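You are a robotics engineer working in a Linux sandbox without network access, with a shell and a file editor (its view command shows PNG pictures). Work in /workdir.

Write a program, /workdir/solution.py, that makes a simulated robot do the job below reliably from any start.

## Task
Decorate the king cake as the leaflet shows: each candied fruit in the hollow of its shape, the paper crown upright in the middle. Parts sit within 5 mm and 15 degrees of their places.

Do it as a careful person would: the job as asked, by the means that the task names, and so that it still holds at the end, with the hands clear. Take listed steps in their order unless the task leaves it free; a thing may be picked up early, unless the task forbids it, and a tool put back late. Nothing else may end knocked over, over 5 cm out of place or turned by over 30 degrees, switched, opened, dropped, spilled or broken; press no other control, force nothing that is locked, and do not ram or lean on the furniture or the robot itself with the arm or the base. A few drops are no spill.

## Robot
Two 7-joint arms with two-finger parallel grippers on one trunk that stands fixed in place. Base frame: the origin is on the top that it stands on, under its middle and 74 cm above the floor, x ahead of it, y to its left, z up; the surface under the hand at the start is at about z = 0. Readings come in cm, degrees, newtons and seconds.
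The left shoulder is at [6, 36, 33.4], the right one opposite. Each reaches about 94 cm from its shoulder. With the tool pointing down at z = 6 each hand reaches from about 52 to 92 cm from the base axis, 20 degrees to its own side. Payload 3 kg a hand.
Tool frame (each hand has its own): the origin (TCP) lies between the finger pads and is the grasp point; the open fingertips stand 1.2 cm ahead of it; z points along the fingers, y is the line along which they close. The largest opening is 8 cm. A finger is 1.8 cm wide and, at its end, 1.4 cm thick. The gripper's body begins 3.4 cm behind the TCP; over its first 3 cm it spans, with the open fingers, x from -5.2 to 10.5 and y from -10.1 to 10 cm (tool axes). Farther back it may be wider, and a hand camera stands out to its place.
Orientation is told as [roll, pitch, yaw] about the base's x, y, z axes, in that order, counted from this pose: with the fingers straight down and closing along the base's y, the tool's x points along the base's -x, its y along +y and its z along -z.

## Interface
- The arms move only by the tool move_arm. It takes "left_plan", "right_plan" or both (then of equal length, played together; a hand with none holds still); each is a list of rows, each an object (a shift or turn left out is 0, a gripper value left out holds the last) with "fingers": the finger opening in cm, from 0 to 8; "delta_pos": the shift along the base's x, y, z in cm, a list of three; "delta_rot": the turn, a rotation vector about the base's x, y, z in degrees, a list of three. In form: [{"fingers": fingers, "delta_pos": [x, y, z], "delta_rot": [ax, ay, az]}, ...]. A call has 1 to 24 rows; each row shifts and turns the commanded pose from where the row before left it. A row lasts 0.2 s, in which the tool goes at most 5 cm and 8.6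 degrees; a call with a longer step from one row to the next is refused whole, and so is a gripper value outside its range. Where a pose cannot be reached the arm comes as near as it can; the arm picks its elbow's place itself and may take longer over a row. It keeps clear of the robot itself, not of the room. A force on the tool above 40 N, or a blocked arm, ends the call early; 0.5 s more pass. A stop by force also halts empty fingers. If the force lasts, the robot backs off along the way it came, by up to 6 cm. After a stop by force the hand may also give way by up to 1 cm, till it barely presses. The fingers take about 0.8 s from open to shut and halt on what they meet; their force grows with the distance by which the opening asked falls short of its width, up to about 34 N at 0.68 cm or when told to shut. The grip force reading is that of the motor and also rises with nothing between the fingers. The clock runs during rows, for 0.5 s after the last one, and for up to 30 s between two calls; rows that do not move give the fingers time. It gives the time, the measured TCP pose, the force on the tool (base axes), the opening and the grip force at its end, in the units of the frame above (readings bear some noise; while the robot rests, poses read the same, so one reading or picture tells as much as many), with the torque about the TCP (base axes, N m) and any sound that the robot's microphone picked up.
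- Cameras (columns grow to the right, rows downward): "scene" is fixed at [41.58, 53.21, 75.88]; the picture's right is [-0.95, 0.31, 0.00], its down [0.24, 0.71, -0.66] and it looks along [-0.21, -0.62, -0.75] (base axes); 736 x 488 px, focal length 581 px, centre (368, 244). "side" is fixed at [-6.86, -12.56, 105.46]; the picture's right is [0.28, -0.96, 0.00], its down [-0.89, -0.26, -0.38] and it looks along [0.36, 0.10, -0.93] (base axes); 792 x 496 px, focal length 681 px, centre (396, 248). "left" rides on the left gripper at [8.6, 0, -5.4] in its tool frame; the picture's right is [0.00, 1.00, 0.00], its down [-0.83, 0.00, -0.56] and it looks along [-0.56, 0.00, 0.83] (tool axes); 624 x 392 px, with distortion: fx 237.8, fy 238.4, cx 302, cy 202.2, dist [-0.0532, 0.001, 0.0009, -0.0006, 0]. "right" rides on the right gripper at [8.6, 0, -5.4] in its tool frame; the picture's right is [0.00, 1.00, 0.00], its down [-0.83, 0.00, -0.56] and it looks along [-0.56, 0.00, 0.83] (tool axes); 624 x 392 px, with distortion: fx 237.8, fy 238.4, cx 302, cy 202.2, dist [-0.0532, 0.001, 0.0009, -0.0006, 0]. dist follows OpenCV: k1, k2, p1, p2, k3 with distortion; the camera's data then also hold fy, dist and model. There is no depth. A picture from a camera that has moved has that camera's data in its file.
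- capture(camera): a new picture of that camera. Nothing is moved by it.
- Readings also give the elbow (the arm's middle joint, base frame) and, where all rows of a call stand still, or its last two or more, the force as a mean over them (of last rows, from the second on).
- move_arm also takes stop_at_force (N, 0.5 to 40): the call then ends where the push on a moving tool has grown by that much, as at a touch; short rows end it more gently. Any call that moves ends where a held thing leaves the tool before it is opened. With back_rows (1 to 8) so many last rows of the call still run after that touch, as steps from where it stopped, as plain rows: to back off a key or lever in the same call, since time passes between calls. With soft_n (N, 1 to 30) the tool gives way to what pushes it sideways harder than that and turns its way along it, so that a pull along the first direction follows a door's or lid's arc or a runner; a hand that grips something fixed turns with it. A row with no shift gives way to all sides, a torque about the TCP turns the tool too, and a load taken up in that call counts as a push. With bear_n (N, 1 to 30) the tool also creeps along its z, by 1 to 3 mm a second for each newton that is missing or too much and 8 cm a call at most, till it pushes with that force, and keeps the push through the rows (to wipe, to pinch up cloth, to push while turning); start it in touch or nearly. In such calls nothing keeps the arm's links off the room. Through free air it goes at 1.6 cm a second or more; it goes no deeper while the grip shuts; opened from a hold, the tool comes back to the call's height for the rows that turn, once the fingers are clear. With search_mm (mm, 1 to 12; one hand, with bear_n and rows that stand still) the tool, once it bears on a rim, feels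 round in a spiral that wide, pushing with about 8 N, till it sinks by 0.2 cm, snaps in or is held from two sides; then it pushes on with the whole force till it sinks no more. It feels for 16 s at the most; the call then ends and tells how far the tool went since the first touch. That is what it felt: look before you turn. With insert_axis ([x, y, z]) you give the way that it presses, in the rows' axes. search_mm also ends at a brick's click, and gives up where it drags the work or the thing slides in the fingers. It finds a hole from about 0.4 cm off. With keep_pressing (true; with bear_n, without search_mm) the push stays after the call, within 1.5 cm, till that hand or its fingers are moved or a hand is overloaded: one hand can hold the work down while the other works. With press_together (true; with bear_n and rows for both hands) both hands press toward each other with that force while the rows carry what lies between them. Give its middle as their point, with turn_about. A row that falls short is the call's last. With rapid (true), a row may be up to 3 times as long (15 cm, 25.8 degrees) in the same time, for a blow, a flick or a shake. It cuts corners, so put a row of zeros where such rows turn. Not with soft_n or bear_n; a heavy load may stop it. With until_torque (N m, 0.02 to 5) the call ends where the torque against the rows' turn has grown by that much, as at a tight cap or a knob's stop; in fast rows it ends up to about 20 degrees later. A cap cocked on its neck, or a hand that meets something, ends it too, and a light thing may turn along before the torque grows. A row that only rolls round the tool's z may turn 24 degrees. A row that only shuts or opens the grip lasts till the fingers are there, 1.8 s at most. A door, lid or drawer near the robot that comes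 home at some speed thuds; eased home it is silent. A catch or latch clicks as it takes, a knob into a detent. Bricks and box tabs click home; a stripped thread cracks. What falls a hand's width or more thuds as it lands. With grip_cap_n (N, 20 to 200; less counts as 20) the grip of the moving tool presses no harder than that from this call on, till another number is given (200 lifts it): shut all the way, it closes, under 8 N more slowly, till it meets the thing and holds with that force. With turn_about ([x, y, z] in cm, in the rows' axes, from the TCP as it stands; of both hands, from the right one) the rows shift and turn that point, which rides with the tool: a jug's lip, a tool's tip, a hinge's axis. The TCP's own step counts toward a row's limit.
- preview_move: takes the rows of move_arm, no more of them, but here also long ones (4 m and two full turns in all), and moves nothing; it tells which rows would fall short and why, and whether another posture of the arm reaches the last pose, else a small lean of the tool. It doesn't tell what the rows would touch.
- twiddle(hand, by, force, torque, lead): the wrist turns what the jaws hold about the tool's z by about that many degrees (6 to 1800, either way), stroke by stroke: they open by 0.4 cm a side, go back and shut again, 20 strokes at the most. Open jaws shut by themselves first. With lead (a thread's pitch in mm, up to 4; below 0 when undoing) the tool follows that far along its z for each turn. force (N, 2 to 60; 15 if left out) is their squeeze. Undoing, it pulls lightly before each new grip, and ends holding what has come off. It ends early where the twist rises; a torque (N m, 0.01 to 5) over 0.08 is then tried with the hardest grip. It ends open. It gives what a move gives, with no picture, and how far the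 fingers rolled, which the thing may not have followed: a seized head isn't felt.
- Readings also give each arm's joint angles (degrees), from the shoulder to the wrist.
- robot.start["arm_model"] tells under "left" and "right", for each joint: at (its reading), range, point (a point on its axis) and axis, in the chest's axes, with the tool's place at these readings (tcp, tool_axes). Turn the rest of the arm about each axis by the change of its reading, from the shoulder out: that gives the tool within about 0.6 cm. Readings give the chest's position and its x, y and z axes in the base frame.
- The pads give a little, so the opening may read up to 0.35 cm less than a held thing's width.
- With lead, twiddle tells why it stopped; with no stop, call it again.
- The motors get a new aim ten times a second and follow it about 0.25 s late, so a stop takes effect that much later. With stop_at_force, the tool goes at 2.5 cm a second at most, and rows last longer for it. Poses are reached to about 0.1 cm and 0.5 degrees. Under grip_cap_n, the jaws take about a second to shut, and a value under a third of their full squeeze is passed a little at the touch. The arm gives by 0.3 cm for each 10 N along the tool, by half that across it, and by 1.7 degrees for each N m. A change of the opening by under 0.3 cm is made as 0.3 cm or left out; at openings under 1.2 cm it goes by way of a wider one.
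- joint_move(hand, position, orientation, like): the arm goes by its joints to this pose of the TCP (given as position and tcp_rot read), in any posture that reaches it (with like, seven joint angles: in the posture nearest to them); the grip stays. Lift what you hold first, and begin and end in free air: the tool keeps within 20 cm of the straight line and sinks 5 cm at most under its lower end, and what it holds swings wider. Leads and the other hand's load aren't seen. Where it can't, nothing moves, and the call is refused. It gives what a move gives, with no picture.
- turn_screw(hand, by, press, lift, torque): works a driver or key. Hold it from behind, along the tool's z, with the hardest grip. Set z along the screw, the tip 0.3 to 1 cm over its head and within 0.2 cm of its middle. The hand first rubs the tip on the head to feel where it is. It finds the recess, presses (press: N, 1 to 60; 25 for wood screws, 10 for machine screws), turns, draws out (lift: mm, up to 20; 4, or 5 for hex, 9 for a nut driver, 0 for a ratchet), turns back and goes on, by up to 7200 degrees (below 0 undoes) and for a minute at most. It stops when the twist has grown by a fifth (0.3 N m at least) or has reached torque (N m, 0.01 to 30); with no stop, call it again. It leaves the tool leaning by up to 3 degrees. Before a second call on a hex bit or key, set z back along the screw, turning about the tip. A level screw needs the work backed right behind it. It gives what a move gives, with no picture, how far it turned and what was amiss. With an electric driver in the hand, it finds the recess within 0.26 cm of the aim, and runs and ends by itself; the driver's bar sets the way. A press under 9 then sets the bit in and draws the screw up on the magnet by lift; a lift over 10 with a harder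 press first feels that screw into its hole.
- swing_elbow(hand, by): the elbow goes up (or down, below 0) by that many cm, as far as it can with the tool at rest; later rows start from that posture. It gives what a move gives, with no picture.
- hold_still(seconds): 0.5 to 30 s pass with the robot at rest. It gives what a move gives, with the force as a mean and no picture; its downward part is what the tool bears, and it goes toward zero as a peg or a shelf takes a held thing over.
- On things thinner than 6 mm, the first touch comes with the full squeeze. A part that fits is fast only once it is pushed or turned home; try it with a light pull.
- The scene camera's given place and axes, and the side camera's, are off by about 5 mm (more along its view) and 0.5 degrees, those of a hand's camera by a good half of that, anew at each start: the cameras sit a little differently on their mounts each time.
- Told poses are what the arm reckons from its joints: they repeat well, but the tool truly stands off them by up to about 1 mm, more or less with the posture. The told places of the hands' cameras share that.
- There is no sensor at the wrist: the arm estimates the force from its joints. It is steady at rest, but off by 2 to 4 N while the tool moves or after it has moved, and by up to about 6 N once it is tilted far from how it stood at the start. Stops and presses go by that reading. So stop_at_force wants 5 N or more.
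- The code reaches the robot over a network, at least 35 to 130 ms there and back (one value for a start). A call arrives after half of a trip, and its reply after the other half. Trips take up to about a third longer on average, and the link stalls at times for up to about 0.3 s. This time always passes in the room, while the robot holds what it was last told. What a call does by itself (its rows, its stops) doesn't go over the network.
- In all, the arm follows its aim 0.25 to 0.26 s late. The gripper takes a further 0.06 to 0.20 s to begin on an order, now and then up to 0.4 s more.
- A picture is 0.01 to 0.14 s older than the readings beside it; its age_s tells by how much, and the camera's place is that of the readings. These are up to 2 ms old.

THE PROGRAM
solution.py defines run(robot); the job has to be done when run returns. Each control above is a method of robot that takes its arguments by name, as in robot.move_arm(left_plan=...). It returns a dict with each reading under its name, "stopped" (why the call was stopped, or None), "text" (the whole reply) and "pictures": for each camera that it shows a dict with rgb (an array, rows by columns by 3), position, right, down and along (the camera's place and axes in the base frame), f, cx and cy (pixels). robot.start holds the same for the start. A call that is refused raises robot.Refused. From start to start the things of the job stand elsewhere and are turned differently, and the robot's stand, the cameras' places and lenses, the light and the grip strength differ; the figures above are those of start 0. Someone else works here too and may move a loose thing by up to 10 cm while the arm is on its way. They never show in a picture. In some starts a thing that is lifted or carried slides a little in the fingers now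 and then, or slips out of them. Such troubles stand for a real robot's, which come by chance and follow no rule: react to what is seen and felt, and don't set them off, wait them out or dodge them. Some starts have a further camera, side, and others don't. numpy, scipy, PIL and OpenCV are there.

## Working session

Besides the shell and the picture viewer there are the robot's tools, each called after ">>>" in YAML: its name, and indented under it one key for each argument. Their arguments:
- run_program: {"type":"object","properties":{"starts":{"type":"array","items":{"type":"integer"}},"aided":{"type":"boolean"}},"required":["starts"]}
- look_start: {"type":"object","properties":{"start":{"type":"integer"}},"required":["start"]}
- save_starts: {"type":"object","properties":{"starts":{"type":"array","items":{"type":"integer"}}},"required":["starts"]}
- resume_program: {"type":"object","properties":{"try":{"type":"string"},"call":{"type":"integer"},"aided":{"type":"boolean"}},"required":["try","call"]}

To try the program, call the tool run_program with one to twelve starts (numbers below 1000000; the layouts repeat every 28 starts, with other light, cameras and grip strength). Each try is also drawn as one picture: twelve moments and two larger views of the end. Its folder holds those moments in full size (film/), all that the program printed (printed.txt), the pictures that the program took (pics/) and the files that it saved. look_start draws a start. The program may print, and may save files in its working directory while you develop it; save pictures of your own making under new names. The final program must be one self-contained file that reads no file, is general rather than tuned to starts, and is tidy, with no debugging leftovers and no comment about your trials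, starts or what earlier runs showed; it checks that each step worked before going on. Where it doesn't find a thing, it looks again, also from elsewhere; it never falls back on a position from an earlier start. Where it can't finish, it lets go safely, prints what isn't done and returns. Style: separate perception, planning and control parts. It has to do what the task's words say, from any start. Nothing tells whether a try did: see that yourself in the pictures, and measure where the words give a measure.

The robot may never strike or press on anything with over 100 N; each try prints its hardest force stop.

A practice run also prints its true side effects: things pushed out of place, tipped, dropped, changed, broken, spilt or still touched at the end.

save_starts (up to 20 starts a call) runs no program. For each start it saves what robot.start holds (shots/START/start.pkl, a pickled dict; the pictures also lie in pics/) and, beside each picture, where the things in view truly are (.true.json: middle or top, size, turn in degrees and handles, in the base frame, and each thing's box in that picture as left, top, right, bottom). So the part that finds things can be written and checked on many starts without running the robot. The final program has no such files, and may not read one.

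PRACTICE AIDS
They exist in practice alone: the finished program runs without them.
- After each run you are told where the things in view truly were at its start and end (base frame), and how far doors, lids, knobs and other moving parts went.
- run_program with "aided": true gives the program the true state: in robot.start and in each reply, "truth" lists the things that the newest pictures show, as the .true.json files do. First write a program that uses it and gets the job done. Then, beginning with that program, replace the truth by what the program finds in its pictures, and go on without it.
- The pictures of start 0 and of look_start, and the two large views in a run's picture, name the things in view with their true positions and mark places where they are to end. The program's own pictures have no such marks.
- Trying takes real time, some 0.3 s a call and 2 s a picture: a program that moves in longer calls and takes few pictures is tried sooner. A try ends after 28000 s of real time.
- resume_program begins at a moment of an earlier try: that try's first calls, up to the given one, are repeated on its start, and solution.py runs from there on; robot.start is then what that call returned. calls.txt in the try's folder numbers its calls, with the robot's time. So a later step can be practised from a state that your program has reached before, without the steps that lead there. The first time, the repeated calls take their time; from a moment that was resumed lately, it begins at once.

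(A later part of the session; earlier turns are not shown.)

```bash
cd /workdir && cat src/c_planning.py
```

```text
# ======================================================================================
# Planning
# ======================================================================================

HOVER = 10.6            # TCP height from which things are approached and at which they are carried
LEAN_DEGREES = (0, 10, -10, 20, -20, 30, -30, 42, 50)
HIGH_LEVEL = 36.0       # TCP height that clears everything on the table
CLUTTER_HEIGHT = 12.0
WIDE = 500.0
JOINT_WEIGHTS = np.array([1.5, 1.5, 1.2, 1.0, 0.6, 0.6, 0.4])
JOINT_MARGIN = np.radians(2.5)
ROUTE_GAPS = (0.7, 0.3)     # in ample gaps: what a route should keep, and what it must
AWKWARD = 19.0          # a transfer that costs more is a last resort
TURN_LEVER = 20.0       # cm of shift that weigh as much as one radian of turn


class Arm:
    """Kinematics and bulk of one arm. All methods take many postures at once."""

    def __init__(self, start, hand):
        model = start["arm_model"][hand]
        axes, origin = np.array(start["chest axes"]).T, np.array(start["chest position"])
        self.zero = np.radians(model["at"])
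        self.low, self.high = np.radians(model["range"]).T
        self.points = np.array(model["point"]) @ axes.T + origin
        self.axes = np.array(model["axis"]) @ axes.T
        self.axes /= np.linalg.norm(self.axes, axis=1, keepdims=True)
        self.tcp = axes @ np.array(model["tcp"]) + origin
        self.tool = axes @ np.array(model["tool_axes"]).T
        self.cross = np.array([np.cross(np.eye(3), axis) for axis in self.axes])
        self.shoulder = self.points[1]
        self.sense = np.sign(self.axes[0, 2])

    def frames(self, q):
        """Joint points, joint axes, TCP and tool orientation."""
        change = (np.atleast_2d(q) - self.zero)[:, :, None, None]
        turns = np.eye(3) + np.sin(change) * self.cross + (1 - np.cos(change)) * (self.cross @ self.cross)
        rot, shift = np.tile(np.eye(3), (len(change), 1, 1)), 0.0
        points, axes = [], []
        for joint, point in enumerate(self.points):
            points.append(rot @ point + shift)
            axes.append(rot @ self.axes[joint])
            rot = rot @ turns[:, joint]
            shift = points[-1] - rot @ point
        return np.stack(points, 1), np.stack(axes, 1), rot @ self.tcp + shift, rot @ self.tool

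    def solve(self, q, position, rot, rounds=25):
        """Postures near q that reach the poses by the least joint motion, and which of them do."""
        q = np.atleast_2d(q).copy()
        position = np.broadcast_to(position, (len(q), 3))
        rot = np.broadcast_to(rot, (len(q), 3, 3))
        low, high = self.low + JOINT_MARGIN, self.high - JOINT_MARGIN
        busy = np.arange(len(q))
        for _ in range(rounds):
            points, axes, tcp, tool = self.frames(q[busy])
            error = np.hstack([position[busy] - tcp, TURN_LEVER * turns_between(tool, rot[busy])])
            off = np.linalg.norm(error, axis=1) > 0.03
            busy, points, axes, tcp, error = busy[off], points[off], axes[off], tcp[off], error[off]
            if not len(busy):
                break
            effect = np.concatenate([np.cross(axes, tcp[:, None] - points), TURN_LEVER * axes], 2)
            step = self._least_step(effect, error)
            stuck = ((q[busy] <= low) & (step < 0)) | ((q[busy] >= high) & (step > 0))
            step = self._least_step(effect * ~stuck[:, :, None], error)
            step *= np.minimum(1, 0.5 / np.abs(step).max(1, keepdims=True).clip(1e-9))
            q[busy] = np.clip(q[busy] + step, low, high)
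        reached = np.ones(len(q), bool)
        reached[busy] = False
        return q, reached

    @staticmethod
    def _least_step(effect, error):
        normal = effect.transpose(0, 2, 1) @ effect + 0.5 * np.eye(6)
        return (effect @ np.linalg.solve(normal, error[:, :, None]))[:, :, 0]

    def seeds(self, position, rot):
        """Rough elbow-up postures for each pose, with the elbow swung by different amounts."""
        offset = position - 15 * rot[:, :, 2] - self.shoulder
        bearing = np.arctan2(offset[:, 1], offset[:, 0])
        stretch = np.hypot(offset[:, 0], offset[:, 1])
        seeds = []
        for swing in np.radians([0, 35, -35, 75, -75]):
            q = np.zeros((len(position), 7))
            q[:, 0], q[:, 2] = self.sense * bearing - swing, swing
            q[:, 1] = np.radians(np.interp(stretch, [25, 45, 80], [-35, -5, 60]))
            q[:, 3] = np.radians(np.interp(stretch, [25, 55, 80], [165, 130, 50]))
            q[:, 5] = np.pi - q[:, 1] - q[:, 3]
            _, axes, _, tool = self.frames(q)
            roll = np.arctan2(np.sum(np.cross(tool[:, :, 1], rot[:, :, 1]) * axes[:, 6], 1),
                              np.sum(tool[:, :, 1] * rot[:, :, 1], 1))
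            middle = (self.low[6] + self.high[6]) / 2
            q[:, 6] = middle + wrap(roll - middle)
            seeds.append(np.clip(q, self.low + JOINT_MARGIN, self.high - JOINT_MARGIN))
        return np.stack(seeds, 1)

    def strain(self, q):
        """A cost that grows near the joints' ends, with a twisted upper arm or forearm, and in a cramped fold."""
        room = np.degrees(np.minimum(q - self.low, self.high - q))
        twist = q[:, [2, 4]] ** 2
        cramp = np.degrees(q[:, 3]) - 164 - 60 * (1 - np.abs(np.sin(q[:, 2])))    # the wrist meets the shoulder
        return (3 * (np.clip(1 - room / 14, 0, None) ** 2).sum(1) + (0.45 * twist + 0.35 * twist ** 2).sum(1)
                + 25 * np.clip(cramp / 3, 0, 1) * (q[:, 5] > 0.3))

    def balls(self, q):
        """Centres and radii of balls that cover the moving links, and the tool's pose."""
        points, axes, tcp, tool = self.frames(q)
        shoulder, upper, elbow, wrist = points[:, 1], points[:, 2], points[:, 3], points[:, 5]
        along = axes[:, 4] * np.sign(np.sum(axes[:, 4] * (wrist - elbow), 1, keepdims=True))
        fore, side, back = wrist - 38.4 * along, axes[:, 5], -tool[:, :, 2]
        balls = [(shoulder + 7 * axes[:, 1], 6.2), (shoulder - 7 * axes[:, 1], 6.2),
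                 (0.55 * shoulder + 0.45 * upper, 6.5), (0.25 * shoulder + 0.75 * upper, 6.5),
                 (elbow + 5.5 * axes[:, 3], 6.2), (elbow - 5.5 * axes[:, 3], 6.2), (elbow, 6.5),
                 (fore + 7 * along, 6.5), (fore + 14 * along, 6.2), (fore + 20 * along + 3 * side, 5.5),
                 (fore + 26 * along + 8 * side, 4.0), (fore + 32 * along + 8.5 * side, 4.5),
                 (wrist + 7.5 * side, 5.6), (wrist, 5.4),
                 (tcp + 25 * back, 5.0), (tcp + 19.5 * back, 5.0), (tcp + 14 * back, 4.7),
                 (tcp + 13 * back - 6 * tool[:, :, 0], 2.8)]
        return np.stack([b[0] for b in balls], 1), np.array([b[1] for b in balls]), tcp, tool


SHOULDER_BALLS = 4    # the first balls of an arm: shoulder and upper arm
UPPER_BALLS = 7       # those and the elbow
WRIST_BALLS = 7       # the last balls
HAND_CORNERS = np.array([(0, -10.1, -3.4), (0, 10.1, -3.4), (0, -10.1, -9.5), (0, 10.1, -9.5), (12, 0, -5.8)])


def hand_points(opening, load=None):
    """Points on the fingers, the gripper's body, its camera and its load, in the tool frame."""
    inner = opening / 2
    fingers = [(x, sign * (inner + y), z)
               for z, thick in ((FINGERTIP, 1.4), (0.0, 1.7), (-1.6, 2.1))
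               for y in (0, thick) for x in (-FINGER_HALF_WIDTH, 0, FINGER_HALF_WIDTH) for sign in (-1, 1)]
    underside = [(x, y, -3.4) for x in (-3.1, -1.5, 0, 1.9) for y in np.linspace(-10.1, 10.1, 13)]
    flanks = [(x, y, z) for x, z in ((-3.2, -5.5), (3.0, -5.5), (-3.4, -9.5), (3.2, -9.5))
              for y in np.linspace(-10.1, 10.1, 5)]
    camera = [(x, y, z) for x, z in ((6.8, -6.2), (8.6, -4.8), (10.5, -3.6), (12.0, -5.8), (8.5, -8.5))
              for y in (-2.3, 0, 2.3)]
    clamp = [(x, y, z) for x, z in ((-4.2, -4.9), (-5.2, -6.4)) for y in (-3.5, -1.75, 0, 1.75, 3.5)]
    return np.array(fingers + underside + flanks + camera + clamp + (list(load.points()[::4]) if load else []))


@dataclass
class Solid:
    """A box with rounded edges; with ring > 0, that box swept round its z axis."""
    centre: np.ndarray
    half: np.ndarray
    rounding: float = 0.0
    rot: np.ndarray = field(default_factory=lambda: np.eye(3))
    ring: float = 0.0
    roomy: float = 1.0      # a gap this wide counts as ample

    def distance(self, points):
        local = (points - self.centre) @ self.rot
        if self.ring:
            local[..., 0] = np.hypot(local[..., 0], local[..., 1]) - self.ring
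            local[..., 1] = 0
        over = np.abs(local) - self.half
        outside = np.maximum(over, 0)
        deepest = np.maximum(np.maximum(over[..., 0], over[..., 1]), over[..., 2])
        return np.sqrt(np.einsum("...i,...i", outside, outside)) + np.minimum(deepest, 0) - self.rounding


def gaps(solids, points, radii=0.0):
    """For each set of balls, its least gap to the solids, in units of an ample gap (3 at most)."""
    middle = points.mean(1)
    spread = (np.linalg.norm(points - middle[:, None], axis=2) + radii).max(1)
    least = np.full(len(points), 3.0)
    for solid in solids:
        near = solid.distance(middle) - spread < 3 * solid.roomy
        if near.any():
            gap = (solid.distance(points[near]) - radii).min(1) / solid.roomy
            least[near] = np.minimum(least[near], gap)
    return least


def post(start, end, radius, roomy):
    start, end = np.array(start, float), np.array(end, float)
    rot = Rotation.align_vectors([end - start], [UP])[0].as_matrix()
    return Solid((start + end) / 2, UP * np.linalg.norm(end - start) / 2, radius, rot, roomy=roomy)


def block(flat, centre, half, rounding, roomy):
    return Solid(flat.to_base(centre), np.array(half, float), rounding, turn_z(flat.yaw), roomy=roomy)


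def part_solid(part):
    kind = part.kind
    if kind.is_round:
        return Solid(part.middle, np.array([kind.width / 4, 0, kind.height / 2]) - [0.4, 0, 0.4], 0.55,
                     part.rot, ring=kind.width / 4, roomy=0.6)
    half = np.array([kind.length, kind.width, kind.height]) / 2
    return Solid(part.middle, half - 0.3, 0.45, part.rot, roomy=0.6)


def corner(x, y, top):
    """All that lies ahead of x and to the left of y, up to a height."""
    return Solid(np.array([x + WIDE, y + WIDE, 0]), np.array([WIDE, WIDE, top]), roomy=2)


def room_solids(scene):
    """The walls, the leaflet, the robot's middle post and where other things may stand, each with a safety gap."""
    solids = [Solid(np.array([-28 - WIDE, 0, 0]), np.full(3, WIDE), roomy=3),
              Solid(np.array([0, 0, 10.5]), np.array([8.0, 2.7, 2.7]), 0.8, roomy=2),
              Solid(np.array([0, 0, 4.0]), np.array([2.5, 0, 4.0]), 0.8, ring=2.5, roomy=2),
              post((0, 0, 12), (-22, 0, 90), 4.0, 2)]
    if np.isfinite(scene.far_edge):
        solids.append(Solid(np.array([scene.far_edge + WIDE, 0, 0]), np.full(3, WIDE), 1.0, roomy=3))
        solids.append(Solid(np.array([0, scene.right_edge - WIDE, 0]), np.full(3, WIDE), 1.0, roomy=3))
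    if np.isfinite(scene.left_edge):
        solids.append(corner(CLUTTER_FRONT, scene.left_edge, CLUTTER_HEIGHT))
    is_mapped = scene.leaflets and np.isfinite(scene.left_edge)
    solids.append(corner(scene.cake.xy[0] + PLATE_RADIUS if scene.cake else CLUTTER_FRONT,
                         scene.left_edge if is_mapped else -WIDE, LEAFLET_HEIGHT + 1))
    slope, lean = LEAFLET_HEIGHT / np.cos(LEAFLET_LEAN), turn_y(LEAFLET_LEAN)
    for leaflet in scene.leaflets:
        solids.append(Solid(leaflet.to_base(lean @ [1.5, 0, slope / 2]),
                            np.array([1.5, LEAFLET_WIDTH / 2, slope / 2]), 1.2, turn_z(leaflet.yaw) @ lean, roomy=2))
        solids.append(block(leaflet, (LEAFLET_DEPTH - 5, 0, 9), (5, LEAFLET_WIDTH / 2, 9), 1.2, 2))
    return solids


def floor_solids(scene):
    """The table, the dishes' floors and the plate."""
    solids = [Solid(-WIDE * UP, np.full(3, WIDE), 0.1, roomy=0.15)]
    solids += [block(dish, (0, 0, 0), (DISH_SIZE[0] / 2, DISH_SIZE[1] / 2, DISH_FLOOR), 0.1, 0.15)
               for dish in scene.dishes]
    if scene.cake:
        solids.append(Solid(np.append(scene.cake.xy, 0), np.array([PLATE_RADIUS / 2, 0, PLATE_TOP]), 0.1,
                            ring=PLATE_RADIUS / 2, roomy=0.15))
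    return solids


def rim_solids(scene):
    """The dishes' rims and the cake."""
    solids, long, short = [], DISH_SIZE[0] / 2, DISH_SIZE[1] / 2
    for dish, side in itertools.product(scene.dishes, (-1, 1)):
        solids.append(block(dish, (side * (long - 0.5), 0, 0), (0.4, short, DISH_RIM - 0.1), 0.25, 0.4))
        solids.append(block(dish, (0, side * (short - 0.5), 0), (long, 0.4, DISH_RIM - 0.1), 0.25, 0.4))
    if scene.cake:
        section = np.array([CAKE_HALF_WIDTH + 0.05 - CAKE_ROUNDING, 0, CAKE_TOP + 0.1 - CAKE_ROUNDING])
        solids.append(Solid(np.append(scene.cake.xy, 0), section, CAKE_ROUNDING, ring=HOLLOW_RING, roomy=0.3))
    return solids


def base_solids(arm):
    x, y, top = arm.shoulder
    return [post((x, y, 0), (x, y, 7), ARM_FOOT_RADIUS, 1.5), post((x, y, 10), (x, y, top), 7.0, 1.5),
            Solid(np.array([x - 7, y, 3]), np.array([8.5, 9.0, 4.0]), 1.0, roomy=1.5)]


@dataclass(frozen=True)
class Hold:
    """How a hand holds a part: across it or by its ends, the tool leaning about the closing line."""
    hand: str
    lean_degrees: float
    by_ends: bool = False

    def span(self, kind):
        return kind.length - 0.1 if self.by_ends else kind.width

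    def cost(self):
        return (abs(self.lean_degrees) / 14) ** 1.5 + 5.0 * self.by_ends

    def tool_in_part(self, kind, dodge):
        """The TCP and the tool's orientation in the part's frame."""
        lean, bank, skew = np.radians([self.lean_degrees, dodge.bank_degrees, dodge.skew_degrees])
        rot = turn_y(lean) @ TOOL_DOWN
        pad = rot @ [-1.1 * np.sin(lean), 0, FINGERTIP]
        low_corner = rot @ [-FINGER_HALF_WIDTH * np.sign(lean), 0, FINGERTIP]
        level = kind.grip_level - 0.25 * abs(np.sin(lean)) + 1.3 * abs(np.sin(bank))
        about = turn_z(np.pi / 2 * self.by_ends + skew)
        tcp = turn_x(bank) @ [-pad[0], 0, -low_corner[2]] + level * UP
        return about @ tcp, about @ turn_x(bank) @ rot

    def load(self, part, pose):
        """The part in the tool frame once the fingers have centred it and squared it up."""
        position, rot = pose
        upright = rot.T @ part.rot if part.kind is CROWN else self.tool_in_part(part.kind, Dodge())[1].T
        middle = rot.T @ (part.middle - position) * [1, 0, 1]
        return Part(part.kind, middle - upright[:, 2] * part.kind.height / 2, upright)


@dataclass(frozen=True)
class Dodge:
    """A small departure from the plain way to take a part, for where room is short."""
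    cost: float = 0.0
    slack: float = 1.3      # how much wider than the part the fingers come down
    bank_degrees: float = 0.0
    skew_degrees: float = 0.0


PLAIN = (Dodge(),)
SNUG = (Dodge(1.5, 0.7),)
BANKED = (Dodge(2.0, 1.3, 7), Dodge(2.0, 1.3, -7))
< truncated lines 297-456 >
... from above, cheapest first."""
        offset, axes = self.mounts[hand]
        aim = axes @ [0, -np.sin(0.1), np.cos(0.1)]
        own_slant = np.arctan2(-aim[0], aim[2])
        bearing, slant = np.radians(list(itertools.product(range(0, 360, 30), slants_degrees))).T
        rot = turn_z(bearing) @ turn_y(own_slant - slant) @ TOOL_DOWN
        position = point - rot @ (offset + distance * aim)
        q, cost = self.postures(hand, position, rot, self.rest[other_hand(hand)])
        cost += gap_cost(self.hand_gaps(self.surroundings(), position, rot, hand_points(8.0)) - 1) + 2 * slant
        return [(cost[i], bearing[i], q[i]) for i in np.argsort(cost) if np.isfinite(cost[i])]

    def lookouts(self, near):
        """Points to look at so that all of the table is seen: the given one, then the others by their distance."""
        right, left = max(self.scene.right_edge, -110), min(self.scene.left_edge, 60)
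        points = grid([14, 40], np.linspace(right + 12, left - 10, int((left - right) / 24) + 1)).reshape(-1, 3)
        return [near, *points[np.argsort(np.linalg.norm(points - near, axis=1))]]

    # ---- holds -----------------------------------------------------------------------

    def reaches(self, target, holds, placing, without, dodges=PLAIN):
        """All clear ways to take the target, or to set a part down on it, cheapest first."""
        kind, solids, found = target.kind, self.surroundings(without), []
        spins = np.arange(0, 360, 15 if kind.is_round else 180)
        may_stay_high = placing or self.scene.is_on_cake(target.foot)
        for hand, by_ends, dodge in itertools.product(HANDS, (False, True), dodges):
            group = [hold for hold in holds if hold.hand == hand and hold.by_ends == by_ends]
            if not group:
                continue
            poses = [hold.tool_in_part(kind, dodge) for hold in group]
            frames = target.rot @ turn_z(np.radians(spins))
            position = target.foot + np.vstack([frames @ tcp for tcp, _ in poses])
            rot = np.vstack([frames @ tool for _, tool in poses])
            span = group[0].span(kind)
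            opening = release_opening(kind, span) if placing else span + dodge.slack
            points, cost = hand_points(opening), np.full(len(position), dodge.cost)
            if may_stay_high:
                position, extra = self.lowest_clear(solids, position, rot, points, kind, placing)
                cost += extra
            rise = hover_over(position, kind) - position
            shares = (0.5, 1.0) if may_stay_high else (0.0, 0.5, 1.0)
            cost += gap_cost(np.min([self.hand_gaps(solids, position + share * rise, rot, points)
                                     for share in shares], 0))
            clear = np.flatnonzero(np.isfinite(cost))
            if len(clear):
                q, strain = self.postures(hand, position[clear], rot[clear], self.rest[other_hand(hand)],
                                          rise[clear, 2], without)
                found += [Reach(group[i // len(spins)], target.rot.T @ (position[i] - target.foot),
                                target.rot.T @ rot[i], opening, posture, cost[i] + extra)
                          for i, posture, extra in zip(clear, q, strain) if np.isfinite(extra)]
        return sorted(found, key=lambda reach: reach.cost)

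    def lowest_clear(self, solids, position, rot, points, kind, placing):
        """Raises each pose till the fingers clear the cake: a part is let go from there, or taken by its top."""
        position, cost = position + 0.05 * UP, np.full(len(position), np.inf)
        most = (1.7 if kind is CROWN else 1.0) if placing else kind.height - kind.grip_level - 0.4
        for fall in np.arange(0.05, most, 0.05):
            stuck = np.flatnonzero(np.isinf(cost))
            if not len(stuck):
                break
            clear = self.hand_gaps(solids, position[stuck], rot[stuck], points) > 0.2
            cost[stuck[clear]] = 3 * fall ** 2
            position[stuck[~clear], 2] += 0.05
        return position, cost

    def way_gap(self, reach, part, solids):
        """The open hand's least gap to the solids on its way down to the part."""
        position, rot = reach.pose(part)
        way = np.linspace(position, hover_over(position, part.kind), 4)
        return self.hand_gaps(solids, way, np.tile(rot, (4, 1, 1)), hand_points(reach.opening)).min()

    def is_clear(self, reach, part):
        """Whether the open hand still fits round the part where it is now."""
        return self.way_gap(reach, part, self.surroundings(part)) > -0.2

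    def transfers(self, parts, seats, postures):
        """Transfers of parts of one kind to its seats; the first is the one to begin with."""
        kind, is_final = parts[0].kind, any(seat in self.scene.seats for seat in seats)
        holds = [Hold(hand, lean, by_ends) for hand in self.working_hands for lean in LEAN_DEGREES
                 for by_ends in {False, kind is STRIP}]
        picks = [self.reaches(part, holds, False, part) for part in parts]
        for part, found in zip(parts, picks):
            if min((reach.hold.cost() + reach.cost for reach in found), default=np.inf) > 5:
                found += self.reaches(part, holds, False, part, dodges_for(kind, is_final))
        tenants = [next((part for part in parts if part.misfit(seat)[0] < kind.length), None) for seat in seats]
        places = [self.reaches(seat, holds, True, tenant) for seat, tenant in zip(seats, tenants)]
        table = {}
        for (i, part), (j, seat) in itertools.product(enumerate(parts), enumerate(seats)):
            options = sorted((Transfer(part, seat, pick, place) for pick in picks[i] for place in places[j]
                              if pick.hold == place.hold and tenants[j] in (None, part)), key=effort)
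            by_hand = [[option for option in options if option.pick.hold.hand == hand][:3] for hand in HANDS]
            table[i, j] = sorted(sum(by_hand, []), key=effort)
        prices = np.array([[effort(table[i, j][0]) if table[i, j] else 1000 for j in range(len(seats))]
                           for i in range(len(parts))])

        def needs_other_hand(pair):
            hand = table[pair][0].pick.hold.hand
            return np.abs(postures[other_hand(hand)] - self.rest[other_hand(hand)]).max() > 0.2

        pairs = [pair for pair in zip(*linear_sum_assignment(prices)) if table[pair]]
        return [option for pair in sorted(pairs, key=needs_other_hand) for option in table[pair]]

    def free_spots(self, kind, away_from=None, count=6):
        """Places beside the cake with room all round, where a part can be laid by."""
        offsets = grid(np.arange(-20, 11, 5.0), np.arange(-45, 46, 5.0)).reshape(-1, 3)
        points = offsets[np.argsort(np.abs(offsets) @ [2, 1, 0])] + np.append(self.scene.cake.xy, DISH_RIM)
        if away_from:
            points = points[np.linalg.norm(points - away_from.foot, axis=1) > 16]
        room = np.min([solid.distance(points) for solid in self.obstacles()], 0)
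        return [Part(kind, np.append(point[:2], self.scene.level_under(point)), turn_z(np.pi / 2 * index))
                for index, point in enumerate(points[room > 4.5][:count])]

    def relays(self, parts, seats, postures):
        """Transfers to free spots from where another hold brings the part to a seat."""
        for spot in self.free_spots(parts[0].kind):
            for onward in self.transfers([spot], seats, postures)[:1]:
                yield from (replace(option, onward=onward.cost) for option in self.transfers(parts, [spot], postures))

    def clearings(self, parts, seats, postures):
        """Transfers to free spots of other loose parts that are in the way of a hold on one of the parts."""
        others = [part for part in self.scene.parts if part not in parts and not self.scene.is_seated(part)]
        unhindered = copy(self)
        unhindered.scene = replace(self.scene, parts=[part for part in self.scene.parts if part not in others])
        wishes = (wish for plan in (unhindered.transfers, unhindered.relays) for wish in plan(parts, seats, postures))
        for wish, other in itertools.product(itertools.islice(wishes, 4), others):
            if self.way_gap(wish.pick, wish.part, [part_solid(other)]) < 0.1:
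                spots = self.free_spots(other.kind, wish.part)
                yield from (replace(option, onward=wish.cost) for option in self.transfers([other], spots, postures))

    def options(self, parts, seats, postures):
        """Transfers that get the work on: straight to a seat, by way of a free spot, or making room."""
        awkward = []
        for plan in (self.transfers, self.relays, self.clearings):
            for option in plan(parts, seats, postures):
                if option.hardest < AWKWARD:
                    yield option
                else:
                    awkward.append(option)
        yield from sorted(awkward, key=lambda option: option.hardest)

    def places_for(self, target, hold):
        """Where and how a held part can be set down instead: the open seats if it was bound for one, free spots."""
        seats = [seat for seat in self.scene.empty_seats(target.kind) if target in self.scene.seats
                 and all(part.misfit(seat)[0] > seat.kind.length for part in self.scene.parts)]
        for places in (seats, self.free_spots(target.kind)):
            options = [(place, reach) for place in places for reach in self.reaches(place, [hold], True, None)]
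            yield from sorted(options, key=lambda option: option[1].cost)

    def nudges(self, part, seat):
        """Reaches into the crown or round a fruit's top, clear at the seat and where the part is; cheapest first."""
        kind, leans, dodges = (CROWN_CORE, (0,), PLAIN) if part.kind is CROWN else (part.kind, (0, 10, -10), SNUG)
        holds = [Hold(hand, lean) for hand in self.working_hands for lean in leans]
        reaches = self.reaches(replace(seat, kind=kind), holds, False, part, dodges)
        now, solids = replace(seat.shifted_to(part), kind=kind), self.surroundings(part)
        return sorted((reach for reach in reaches if self.way_gap(reach, now, solids) > -0.5),
                      key=lambda reach: reach.cost + reach.hold.cost())

    # ---- routes ----------------------------------------------------------------------

    def has_routes(self, transfer, posture):
        """Whether the arm gets from the posture to the part, and with the part to its seat."""
        pick, hand = transfer.pick, transfer.pick.hold.hand
        rest, load = self.rest[other_hand(hand)], pick.hold.load(transfer.part, pick.pose(transfer.part))
        return (self.route(hand, posture, pick.posture, rest, hand_points(pick.opening))
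                and self.route(hand, pick.posture, transfer.place.posture, rest, hand_points(pick.opening, load)))

    def route(self, hand, start, goal, other, points):
        """Postures to pass, the goal last, so that straight joint moves keep clear; None if there are none."""
        nodes = np.vstack([start, goal, self.detours(hand, start, goal)])
        room = self.arm_gaps(hand, nodes, other, points)
        room[2:][self.is_shunned(hand, nodes[2:])] = -np.inf
        for wanted in ROUTE_GAPS:
            keep = np.flatnonzero((room > wanted + 0.2) | (np.arange(len(nodes)) < 2))
            least = np.minimum(room[keep] - 0.2 * np.abs(room[keep]) - 0.02, wanted)
            stops = self.shortest_way(hand, nodes[keep], least, other, points)
            if stops:
                return stops
        return None

    def shortest_way(self, hand, nodes, least, other, points):
        """Stops from the first node to the second; each leg keeps the lesser of the gaps asked at its ends."""
        lengths = np.linalg.norm((nodes[:, None] - nodes) * JOINT_WEIGHTS, axis=2) + 0.5
        free = set()
        for _ in range(200):
            _, before = dijkstra(lengths, indices=1, return_predecessors=True)
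            if before[0] < 0:
                break
            legs = [(0, before[0])]
            while legs[-1][1] != 1:
                legs.append((legs[-1][1], before[legs[-1][1]]))
            for a, b in (leg for leg in legs if leg not in free):
                way = np.linspace(nodes[a], nodes[b], int(np.abs(nodes[b] - nodes[a]).max() / 0.04) + 3)
                if self.arm_gaps(hand, way, other, points).min() < min(least[a], least[b]):
                    lengths[a, b] = lengths[b, a] = np.inf
                    break
                free.add((a, b))
            else:
                return [stop for a, b in legs for stop in self.straight_legs(hand, nodes[a], nodes[b])]
        return None

    def detours(self, hand, start, goal):
        """Postures over and beside the direct way."""
        arm, chance = self.arms[hand], np.random.default_rng(0)
        along = np.linspace(start, goal, 5)
        _, _, tcp, tool = arm.frames(along)
        outward = heading(np.arctan2(tcp[:, 1] - arm.shoulder[1], tcp[:, 0] - arm.shoulder[0]))
        shifts = [lift * UP + out * outward for lift in (3, 8, 16, 28) for out in (0, -8, 8)]
        q, fine = arm.solve(np.vstack([along] * len(shifts)), np.vstack([tcp + shift for shift in shifts]),
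                            np.vstack([tool] * len(shifts)))
        bearings = arm.sense * np.arctan2(outward[:, 1], outward[:, 0])
        upright = [(bearing, upper, 0, elbow, 0, np.pi - upper - elbow, roll)
                   for bearing, roll in zip(bearings, along[:, 6])
                   for upper, elbow in np.radians([(-15, 135), (0, 125), (0, 100), (20, 110), (20, 80), (40, 70)])]
        q = np.vstack([q[fine], upright])
        strays = q[chance.integers(len(q), size=30)] + chance.normal(0, 0.3, (30, 7))
        return np.clip(np.vstack([q, strays]), arm.low + 2 * JOINT_MARGIN, arm.high - 2 * JOINT_MARGIN)

    def straight_legs(self, hand, start, goal):
        """Splits a joint move till the TCP stays near a straight line and does not sag on any leg."""
        tcp = self.arms[hand].frames(np.linspace(start, goal, 12))[2]
        bulge = np.linalg.norm(tcp - np.linspace(tcp[0], tcp[-1], 12), axis=1).max()
        if bulge < 14 and tcp[:, 2].min() > tcp[[0, -1], 2].min() - 3:
            return [goal]
        middle = (start + goal) / 2
        return self.straight_legs(hand, start, middle) + self.straight_legs(hand, middle, goal)


def effort(transfer):
    """The cost of a transfer, with the joint motion that the carrying takes."""
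    return transfer.cost + 0.5 * np.linalg.norm(transfer.pick.posture - transfer.place.posture)


def camera_mount(start, hand):
    """The place and the axes of a hand's camera in its tool frame."""
    position, rot = tool_pose(start, hand)
    picture = start["pictures"][hand]
    axes = np.column_stack([picture["right"], picture["down"], picture["along"]])
    return rot.T @ (picture["position"] - position), rot.T @ axes
```

```bash
cd /workdir && sed -n 292,460p src/c_planning.py
```

```text
PLAIN = (Dodge(),)
SNUG = (Dodge(1.5, 0.7),)
BANKED = (Dodge(2.0, 1.3, 7), Dodge(2.0, 1.3, -7))
SKEWED = (Dodge(2.5, 1.4, 0, 18), Dodge(2.5, 1.4, 0, -18),
          *(Dodge(4.5, 1.4, bank, skew) for bank in (7, -7) for skew in (18, -18)))
CROOKED = (Dodge(5.0, 1.7, 0, 35), Dodge(5.0, 1.7, 0, -35), Dodge(8.0, 2.1, 0, 50), Dodge(8.0, 2.1, 0, -50))


def dodges_for(kind, is_final):
    """The dodges that a kind bears. On the way to its seat, none may leave the part askew in the fingers."""
    if kind.is_round:
        return SNUG if kind is CROWN and is_final else SNUG + BANKED
    return SNUG + BANKED + SKEWED + (CROOKED if kind is ORANGE and not is_final else ())


@dataclass
class Reach:
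    """A pose of the tool in the frame of a part or a seat, and the posture that hovers over it."""
    hold: Hold
    tcp: np.ndarray
    tool: np.ndarray
    opening: float
    posture: np.ndarray
    cost: float

    def pose(self, target):
        return target.foot + target.rot @ self.tcp, target.rot @ self.tool

    def release_pose(self, load, seat):
        """The pose that puts a held part over the seat's middle, and no deeper than the seat."""
        position, rot = self.pose(seat)
        miss = seat.middle - (position + rot @ load.middle)
        return position + [miss[0], miss[1], max(miss[2], 0)], rot


@dataclass
class Transfer:
    part: Part
    seat: Part
    pick: Reach
    place: Reach
    onward: float = 0.0     # the cost of the transfer that this one prepares

    @property
    def cost(self):
        return self.pick.hold.cost() + self.pick.cost + self.place.cost

    @property
    def hardest(self):
        return max(self.cost, self.onward)


def hover_over(position, kind):
    """The point over the given TCP position from which it is approached."""
    level = HOVER + (2.2 if kind is CROWN else 0.0)
    return position + np.maximum(level - position[..., 2:], 3.5) * UP


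def release_opening(kind, span):
    return span + (0.3 if kind is CROWN else 0.6)


def gap_cost(gap):
    return np.where(gap > 0, 3 * np.clip(1 - gap / 1.5, 0, None) ** 2, np.inf)


class Planner:
    """Finds holds, postures and routes that keep clear of everything in the scene."""

    def __init__(self, start, scene):
        self.scene = scene
        self.arms = {hand: Arm(start, hand) for hand in HANDS}
        self.mounts = {hand: camera_mount(start, hand) for hand in HANDS}
        self.rest = {}
        self.working_hands = list(HANDS)
        self.shunned = {hand: np.zeros((0, 7)) for hand in HANDS}

    # ---- clearance -------------------------------------------------------------------

    def obstacles(self, without=None):
        parts = [part_solid(part) for part in self.scene.parts if part is not without]
        bases = [solid for arm in self.arms.values() for solid in base_solids(arm)]
        return room_solids(self.scene) + rim_solids(self.scene) + parts + bases

    def surroundings(self, without=None):
        return self.obstacles(without) + floor_solids(self.scene)

    def arm_solids(self, hand, posture):
        """An arm at rest, with the distance that the robot keeps from it."""
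        centres, radii, tcp, tool = self.arms[hand].balls(posture)
        radii = radii + np.where(np.arange(len(radii)) < 2, 9.0, 5.2)
        solids = [Solid(centre, np.zeros(3), radius, roomy=3) for centre, radius in zip(centres[0], radii)]
        return solids + [Solid(tcp[0] + tool[0] @ [4, 0, -4.5], np.array([7.5, 10, 5.5]), 5.2, tool[0], roomy=3)]

    @staticmethod
    def hand_gaps(solids, position, rot, points):
        return gaps(solids, position[:, None] + points @ rot.transpose(0, 2, 1))

    def arm_gaps(self, hand, q, other, points=None, without=None):
        """Least gap of the links, and of the given tool points, with the other arm at rest."""
        centres, radii, tcp, tool = self.arms[hand].balls(q)
        rival = self.arm_solids(other_hand(hand), other) if other is not None else []
        solids = self.surroundings(without) + rival
        least = np.minimum(gaps(room_solids(self.scene) + rival, centres[:, :UPPER_BALLS], radii[:UPPER_BALLS]),
                           gaps(solids, centres[:, UPPER_BALLS:], radii[UPPER_BALLS:]))
        least = np.minimum(least, self.fold_gaps(centres, radii, tcp, tool))
        if points is None:
            return np.minimum(least, self.hand_gaps(rival, tcp, tool, HAND_CORNERS))
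        return np.minimum(least, self.hand_gaps(solids, tcp, tool, points))

    @staticmethod
    def fold_gaps(centres, radii, tcp, tool):
        """Least gap of the wrist and the hand to the shoulder and upper arm of their own arm."""
        outer = np.hstack([centres[:, -WRIST_BALLS:], tcp[:, None] + HAND_CORNERS @ tool.transpose(0, 2, 1)])
        outer_radii = np.append(radii[-WRIST_BALLS:], np.zeros(len(HAND_CORNERS)))
        apart = np.linalg.norm(outer[:, :, None] - centres[:, None, :SHOULDER_BALLS], axis=3)
        return ((apart - outer_radii[:, None] - radii[:SHOULDER_BALLS]).min((1, 2)) - 2.5) / 4

    # ---- postures --------------------------------------------------------------------

    def postures(self, hand, position, rot, other, rise=None, without=None):
        """The best posture and its cost for each pose; with rise, that at so much over the pose."""
        arm = self.arms[hand]
        seeds = arm.seeds(position, rot)
        owner = np.repeat(np.arange(len(position)), seeds.shape[1])
        q, fine = arm.solve(seeds.reshape(-1, 7), position[owner], rot[owner])
        q, owner = q[fine], owner[fine]
        cost = np.zeros(len(q))
        for share in (0.0,) if rise is None else (0.0, 0.5, 1.0):
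            if share and len(q):
                q, fine = arm.solve(q, position[owner] + share * rise[owner, None] * UP, rot[owner], 8)
                q, owner, cost = q[fine], owner[fine], cost[fine]
            if len(q):
                cost = np.maximum(cost, arm.strain(q) + gap_cost(self.arm_gaps(hand, q, other, without=without)))
        cost[self.is_shunned(hand, q)] = np.inf
        best, best_cost = np.zeros((len(position), 7)), np.full(len(position), np.inf)
        for index in np.argsort(-cost):
            best[owner[index]], best_cost[owner[index]] = q[index], cost[index]
        return best, best_cost

    def shun(self, hand, posture):
        """Keeps later plans away from a posture that the robot would not take."""
        self.shunned[hand] = np.vstack([self.shunned[hand], posture])
        if self.is_shunned(hand, self.rest[hand][None])[0]:
            self.choose_rest()

    def is_shunned(self, hand, q):
        return (np.abs(q[:, None] - self.shunned[hand]).max(2, initial=0) < 0.2).any(1)

    def choose_rest(self):
        """For each arm a raised posture on its own side, out of the other one's way."""
        for hand, side in zip(HANDS, (1, -1)):
            options = list(itertools.product(np.radians(np.arange(-10, 91, 10)), (36, 44), (0, 0.5, -0.5)))
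            position = np.array([self.arms[hand].shoulder * [1, 1, 0] + heading(side * bearing) * stretch
                                 for bearing, stretch, _ in options]) + HIGH_LEVEL * UP
            rot = turn_z([side * bearing + roll * np.pi for bearing, _, roll in options]) @ TOOL_DOWN
            q, cost = self.postures(hand, position, rot, None)
            cost += gap_cost(self.hand_gaps(self.surroundings(), position, rot, hand_points(8.0)) - 0.5)
            away = side * (position[:, 1] - (self.scene.cake.xy[1] if self.scene.cake else 0))
            self.rest[hand] = q[np.argmin(cost - 0.15 * np.minimum(away, 52))]

    def viewpoints(self, hand, point, distance, slants_degrees=(5, 20, 34)):
        """Costs, bearings and postures from which the hand's camera sees the point from above, cheapest first."""
        offset, axes = self.mounts[hand]
        aim = axes @ [0, -np.sin(0.1), np.cos(0.1)]
        own_slant = np.arctan2(-aim[0], aim[2])
        bearing, slant = np.radians(list(itertools.product(range(0, 360, 30), slants_degrees))).T
```

```bash
cd /workdir && cat src/a_common.py src/d_control.py
```

```text
"""Decorate the king cake: twelve candied fruits into their hollows, then the paper crown.

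Parts: the things of the job, perception, planning, control, and the job that joins them.
Lengths are in cm, forces in N, angles in radians unless a name says degrees.
"""
import itertools
from contextlib import suppress
from copy import copy
from dataclasses import dataclass, field, replace

import cv2
import numpy as np
from scipy import ndimage
from scipy.optimize import least_squares, linear_sum_assignment
from scipy.sparse.csgraph import dijkstra
from scipy.spatial.transform import Rotation

# ======================================================================================
# The things of the job
# ======================================================================================

HANDS = ("left", "right")
UP = np.array([0.0, 0.0, 1.0])
TOOL_DOWN = np.diag([-1.0, 1.0, -1.0])
FINGERTIP = 1.2           # how far the fingertips stand ahead of the TCP
FINGER_HALF_WIDTH = 0.9


def turn_z(angle):
    return Rotation.from_euler("z", angle).as_matrix()


def turn_y(angle):
    return Rotation.from_euler("y", angle).as_matrix()


def turn_x(angle):
    return Rotation.from_euler("x", angle).as_matrix()


def turns_between(rot_from, rot_to):
    """Rotation vectors that lead from one orientation to another."""
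    return Rotation.from_matrix(rot_to @ np.swapaxes(rot_from, -1, -2)).as_rotvec()


def heading(angle):
    """The level unit vectors at the given angles."""
    angle = np.asarray(angle, float)
    return np.stack([np.cos(angle), np.sin(angle), np.zeros_like(angle)], -1)


def wrap(angle, period=2 * np.pi):
    return (angle + period / 2) % period - period / 2


def other_hand(hand):
    return HANDS[1 - HANDS.index(hand)]


def tool_pose(reply, hand):
    """The TCP and the tool's orientation, as a reply of the robot tells them."""
    turn = Rotation.from_euler("xyz", reply[f"{hand}_tcp_rot"], degrees=True)
    return np.array(reply[f"{hand}_position"], float), turn.as_matrix() @ TOOL_DOWN


def oval(length, width, squareness=2.0, count=32):
    """Points round a level oval; it is an ellipse at a squareness of 2."""
    circle = heading(np.linspace(0, 2 * np.pi, count, endpoint=False))
    return circle / np.linalg.norm(circle, squareness, axis=1, keepdims=True) * [length / 2, width / 2, 0]


def layered(length, width, layers, squareness=2.0):
    """Points on a stack of ovals, each given as (height, share of the full size)."""
    return np.vstack([oval(length, width, squareness) * share + z * UP for z, share in layers])


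def bevelled_bar(length, width, height, bevel):
    half = np.array([length, width, height]) / 2
    corners = np.array(list(itertools.product((-1, 1), repeat=3)))
    faces = [corners * (half - bevel * (1 - axis)) for axis in np.eye(3)]
    return np.vstack(faces) + height / 2 * UP


def crown_wall(radii, band, height):
    """The flat pieces of a crown's wall, two to each spike."""
    corners = [[heading(i * np.pi / CROWN_SPIKES) * radius + z * UP for radius in radii for z in (0, top)]
               for i, top in enumerate([band, height] * CROWN_SPIKES)]
    return tuple(np.array(corners[i - 1] + corners[i]) for i in range(len(corners)))


@dataclass(frozen=True)
class Colour:
    """Ranges of hue (degrees, red at 0), saturation and brightness."""
    hue: tuple
    saturation: tuple
    brightness: tuple = (-10, 300)
    gloom: float = 25.0     # the brightness under which it can't be told from other colours
    sheen: "Colour" = None  # how it may look where it mirrors the light

    def match(self, rgb):
        """From 0 to 1, how well each pixel of a picture fits."""
        hue, saturation, brightness = cv2.split(cv2.cvtColor(np.maximum(rgb, 0), cv2.COLOR_RGB2HSV))
        fit = 1.0
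        for value, (low, high), soft in ((wrap(hue, 360), self.hue, 6), (saturation, self.saturation, 0.12),
                                         (brightness, self.brightness, 20)):
            fit = fit * np.clip(np.minimum(value - low, high - value) / soft + 0.5, 0, 1)
        return fit

    def may_match(self, rgb):
        fit = np.maximum(self.match(rgb), np.clip((self.gloom - rgb.max(-1)) / 15, 0, 1))
        return np.maximum(fit, self.sheen.match(rgb)) if self.sheen else fit


@dataclass(frozen=True, eq=False)
class Kind:
    """A kind of part. Its frame lies in the middle of its foot, x along its length."""
    name: str
    length: float
    width: float
    height: float
    grip_level: float      # height of the fingertips over its foot while it is held
    bite: float            # how far under its width the fingers shut: enough to hold it, too little to spoil it
    colour: Colour
    pieces: tuple          # sets of points whose hulls make up its shape
    hollow: tuple = ()     # length, width and squareness of its hollow in the cake
    period: float = 0.0    # the least turn after which it looks the same; 0 if it always does

    @property
    def is_round(self):
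        return self.length == self.width


CROWN_SPIKES = 8
ORANGE = Kind("orange", 3.7, 2.0, 1.5, 0.4, 0.34, Colour((11, 39), (0.62, 2)),
              (layered(3.64, 1.92, [(0, 0.66), (0.25, 0.97), (0.55, 1), (0.9, 0.94), (1.25, 0.73), (1.5, 0.33)], 1.8),),
              (4.75, 2.5, 2.1), np.pi)
STRIP = Kind("pumpkin strip", 3.7, 1.4, 1.4, 0.5, 0.18, Colour((65, 140), (0.28, 2)),
             (bevelled_bar(3.57, 1.35, 1.36, 0.16),), (4.83, 1.9, 4.6), np.pi)
FIG = Kind("fig", 2.8, 2.8, 2.8, 0.45, 0.5,
           Colour((-50, 9), (0.18, 0.66), (-10, 170), 45, Colour((-200, 200), (-1, 0.36), (-10, 90))),
           (layered(2.74, 2.74, [(0, 0.51), (0.3, 0.92), (0.7, 1), (1.1, 0.99), (1.5, 0.8), (2.8, 0.04)]),),
           (3.3, 3.3, 2.3))
CHERRY = Kind("cherry", 2.1, 2.1, 1.9, 0.45, 0.42, Colour((-12, 10), (0.6, 2)),
              (layered(1.97, 1.97, [(0, 0.6), (0.25, 0.82), (0.6, 0.99), (0.95, 1), (1.3, 0.97), (1.65, 0.76),
                                    (1.87, 0.22)]),), (2.6, 2.6, 2.4))
CROWN = Kind("paper crown", 5.6, 5.6, 4.0, 2.7, 0.28, Colour((17, 52), (0.68, 2)),
             crown_wall((2.68, 2.8), 2.93, 4.12), period=2 * np.pi / CROWN_SPIKES)
CROWN_CORE = replace(CROWN, length=0.1, width=0.1, height=3.1, grip_level=2.0)  # what fingers that fill it stand round

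FRUITS = (ORANGE, STRIP, FIG, CHERRY)
LEAFLET_STEPS = (*FRUITS, CROWN)
HOLLOW_KINDS = (STRIP, FIG, ORANGE, CHERRY) * 3     # anticlockwise, evenly spaced
HOLLOW_RING = 8.2
HOLLOW_FLOOR = 4.8
HOLLOW_RIM = 5.16
CAKE_TOP = 5.6
CAKE_HALF_WIDTH = 4.2
CAKE_ROUNDING = 2.75
PLATE_RADIUS = 13.6
PLATE_TOP = 0.4
DISH_SIZE = (21.0, 16.0)
DISH_FLOOR = 0.4
DISH_RIM = 1.2
LEAFLET_WIDTH = 42.0
LEAFLET_HEIGHT = 26.5
LEAFLET_LEAN = np.radians(26.5)
LEAFLET_DEPTH = 19.5
ARM_FOOT_RADIUS = 8.6
CLUTTER_FRONT = 16.0    # x from which on other things may stand
PLACE_TOLERANCE = 0.4
TURN_TOLERANCE = np.radians(11)


@dataclass(eq=False)
class Part:
    """A fruit or the crown, or a seat where one is to go."""
    kind: Kind
    foot: np.ndarray
    rot: np.ndarray
    doubt: float = np.inf    # how far off its measured place may be

    @property
    def yaw(self):
        return np.arctan2(self.rot[1, 0], self.rot[0, 0])

    @property
    def middle(self):
        return self.foot + self.rot[:, 2] * self.kind.height / 2

    def pieces(self):
        return [self.foot + piece @ self.rot.T for piece in self.kind.pieces]

    def points(self):
        return np.vstack(self.pieces())

    def twist_to(self, other):
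        """The least turn about the upright that lines it up with the other."""
        return 0.0 if self.kind.is_round else wrap(other.yaw - self.yaw, np.pi)

    def shifted_to(self, other):
        return replace(self, foot=other.foot, rot=turn_z(self.twist_to(other)) @ self.rot)

    def misfit(self, other):
        """How far it lies from the other's place, and how far it is turned or tilted from it."""
        tilt = np.arccos(np.clip(self.rot[:, 2] @ other.rot[:, 2], -1, 1))
        return np.linalg.norm(self.middle - other.middle), max(abs(self.twist_to(other)), tilt)

    def sits_in(self, seat):
        shift, turn = self.misfit(seat)
        return self.kind is seat.kind and shift < PLACE_TOLERANCE and turn < TURN_TOLERANCE


@dataclass(eq=False)
class Flat:
    """The level pose of something that stands on the table."""
    xy: np.ndarray
    yaw: float

    def to_base(self, local):
        return np.asarray(local, float) @ turn_z(self.yaw).T + np.append(self.xy, 0)

    def to_local(self, points):
        return (np.asarray(points, float) - np.append(self.xy, 0)) @ turn_z(self.yaw)


def cake_seats(cake):
    """The twelve seats of the fruits and, last, that of the crown."""
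    angles = np.arange(len(HOLLOW_KINDS)) * 2 * np.pi / len(HOLLOW_KINDS)
    seats = [Part(kind, cake.to_base(heading(a) * HOLLOW_RING + HOLLOW_FLOOR * UP), turn_z(cake.yaw + a))
             for kind, a in zip(HOLLOW_KINDS, angles)]
    return seats + [Part(CROWN, cake.to_base(PLATE_TOP * UP), turn_z(cake.yaw))]


@dataclass
class Scene:
    """What is known of the table and of all that stands on it."""
    cake: Flat = None
    seats: list = field(default_factory=list)
    dishes: list = field(default_factory=list)
    parts: list = field(default_factory=list)
    leaflets: list = field(default_factory=list)  # the middle of each one's front edge; x leads behind it
    far_edge: float = np.inf                      # x of the wall ahead
    right_edge: float = -np.inf                   # y of the wall on the right
    left_edge: float = np.inf                     # y from which on other things stand on the table
    arm_feet: tuple = ()                          # where the arms stand on the table

    def put_cake(self, cake):
        """Takes a new pose of the cake; its seats and what lies on it go along."""
        if self.cake is None:
            self.seats = cake_seats(cake)
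        else:
            for part in self.seats + [part for part in self.parts if self.is_on_cake(part.foot)]:
                part.foot = cake.to_base(self.cake.to_local(part.foot))
                part.rot = turn_z(cake.yaw - self.cake.yaw) @ part.rot
        self.cake = cake

    def is_on_cake(self, point):
        return np.linalg.norm(point[:2] - self.cake.xy) < HOLLOW_RING + CAKE_HALF_WIDTH

    def rests_on_cake(self, part):
        return self.is_on_cake(part.foot) and part.foot[2] < self.level_under(part.foot) + 0.9

    def is_on_table(self, point):
        return (-5 < point[0] < self.far_edge and self.right_edge < point[1] < self.left_edge - 2
                and all(np.linalg.norm(point[:2] - foot) > ARM_FOOT_RADIUS + 1 for foot in self.arm_feet))

    def dish_under(self, point):
        return next((dish for dish in self.dishes
                     if np.all(np.abs(dish.to_local(point)[:2]) < np.array(DISH_SIZE) / 2)), None)

    def level_under(self, point):
        """The height at which a part would rest there."""
        from_middle = np.linalg.norm(point[:2] - self.cake.xy)
        if abs(from_middle - HOLLOW_RING) < CAKE_HALF_WIDTH - 1:
            in_hollow = any(np.linalg.norm(seat.foot[:2] - point[:2]) < 0.8 for seat in self.seats)
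            return HOLLOW_FLOOR if in_hollow else CAKE_TOP
        if from_middle < PLATE_RADIUS:
            return PLATE_TOP
        return DISH_FLOOR if self.dish_under(point) else 0.0

    def empty_seats(self, kind):
        return [seat for seat in self.seats
                if seat.kind is kind and not any(part.sits_in(seat) for part in self.parts)]

    def is_seated(self, part):
        return any(part.sits_in(seat) for seat in self.seats)

    def loose_parts(self, kind):
        return [part for part in self.parts if part.kind is kind and not self.is_seated(part)]

    def near_misses(self, kind):
        """Parts that lie in the right hollow, or the crown in the cake's hole, but not well; each with its seat."""
        return [(part, seat) for part in self.loose_parts(kind) for seat in self.empty_seats(kind)
                if part.misfit(seat)[0] < (CROWN.width / 2 if kind is CROWN else 0.75)]


# ======================================================================================
# Control
# ======================================================================================

ROWS_PER_CALL = 24
TOUCH_FORCE = 7.0
LEAST_SQUEEZE = 1.0
DEEPER_BITES = (0.0, 0.15, 0.3)


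class Mishap(Exception):
    """A step did not work as planned."""


class Blocked(Mishap):
    """A move did not get to its end."""


class Declined(Blocked):
    """The robot refused a move, and nothing has moved."""


class Slipped(Mishap):
    """The fingers have lost their part."""


def plan_rows(pose, points, rot, step):
    """Rows that lead from a pose straight through the points, turning on the way to the first."""
    position, turn, rows = pose[0], np.degrees(turns_between(pose[1], rot)), []
    for point in points:
        count = int(np.ceil(max(np.linalg.norm(point - position) / step, np.linalg.norm(turn) / 6, 0.01)))
        rows += [{"delta_pos": ((point - position) / count).tolist(), "delta_rot": (turn / count).tolist()}] * count
        position, turn = point, np.zeros(3)
    return rows


class Hands:
    """Moves the arms, works the fingers and keeps the latest readings."""

    def __init__(self, robot):
        self.robot, self.reply = robot, robot.start
        self.aims = {hand: self.pose(hand) for hand in HANDS}

    def pose(self, hand):
        return tool_pose(self.reply, hand)

    def posture(self, hand):
        return np.radians(self.reply[f"{hand}_joint angles"])

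    def opening(self, hand):
        return self.reply[f"{hand}_opening"]

    def squeeze(self, hand):
        return self.reply[f"{hand}_grip_force"]

    def is_holding(self, hand):
        """Whether the fingers squeeze something. A weak reading is confirmed by a second one at rest."""
        if self.squeeze(hand) <= LEAST_SQUEEZE / 2:
            self.call("hold_still", seconds=0.7)
        return self.squeeze(hand) > LEAST_SQUEEZE / 2

    def picture(self, camera):
        return self.robot.capture(camera=camera)["pictures"][camera]

    def move(self, hand, points, rot=None, step=2.5, feel=False):
        """Leads the TCP straight through the points; the turn is made on the way to the first."""
        rot = self.aims[hand][1] if rot is None else rot
        guard = {"stop_at_force": TOUCH_FORCE} if feel else {}

        def drive():
            rows = plan_rows(self.aims[hand], points, rot, step)
            for first in range(0, len(rows), ROWS_PER_CALL):
                self.call("move_arm", **{f"{hand}_plan": rows[first:first + ROWS_PER_CALL]}, **guard)
                if self.reply["stopped"]:
                    break

        self.arrive(hand, points[-1], rot, drive)

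    def joint_move(self, hand, position, rot, posture):
        orientation = Rotation.from_matrix(rot @ TOOL_DOWN).as_euler("xyz", degrees=True)
        self.arrive(hand, position, rot, lambda: self.call(
            "joint_move", hand=hand, position=position.tolist(), orientation=orientation.tolist(),
            like=np.degrees(posture).tolist()))

    def arrive(self, hand, position, rot, drive):
        """Drives to a pose and checks it. Where a loss is told but the fingers still hold, it drives on."""
        for _ in range(4):
            drive()
            there, there_rot = self.pose(hand)
            miss = np.linalg.norm(there - position) + 8 * np.linalg.norm(turns_between(there_rot, rot))
            stopped = self.reply["stopped"]
            self.aims[hand] = (position, rot) if miss < 0.4 and not stopped else (there, there_rot)
            if "left the tool" not in (stopped or ""):
                break
            if not self.is_holding(hand):
                raise Slipped(f"the {hand} hand has lost its part")
        if miss > (0.4 if stopped else 1.0):
            raise Blocked(f"the {hand} hand did not get there: {stopped or 'it fell short'}")

    def set_fingers(self, hand, opening):
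        """Orders an opening, and once more if a stop has halted the empty fingers."""
        for _ in range(2):
            if abs(self.opening(hand) - opening) > 0.05:
                self.call("move_arm", **{f"{hand}_plan": [{"fingers": round(float(opening), 2)}]})
            if not self.reply["stopped"] or self.is_holding(hand):
                return

    def grip_gently(self, hand, kind, span):
        """Shuts the fingers just under the span, a little tighter at each try, till they hold the part."""
        wide = self.opening(hand)
        for deeper in DEEPER_BITES:
            self.set_fingers(hand, span - kind.bite - deeper)
            if self.squeeze(hand) > LEAST_SQUEEZE:
                return
            self.set_fingers(hand, wide)
        raise Mishap("the fingers met nothing")

    def call(self, control, **arguments):
        try:
            self.reply = getattr(self.robot, control)(**arguments)
        except self.robot.Refused as refusal:
            raise Declined(f"{control} was refused: {refusal}") from refusal
```

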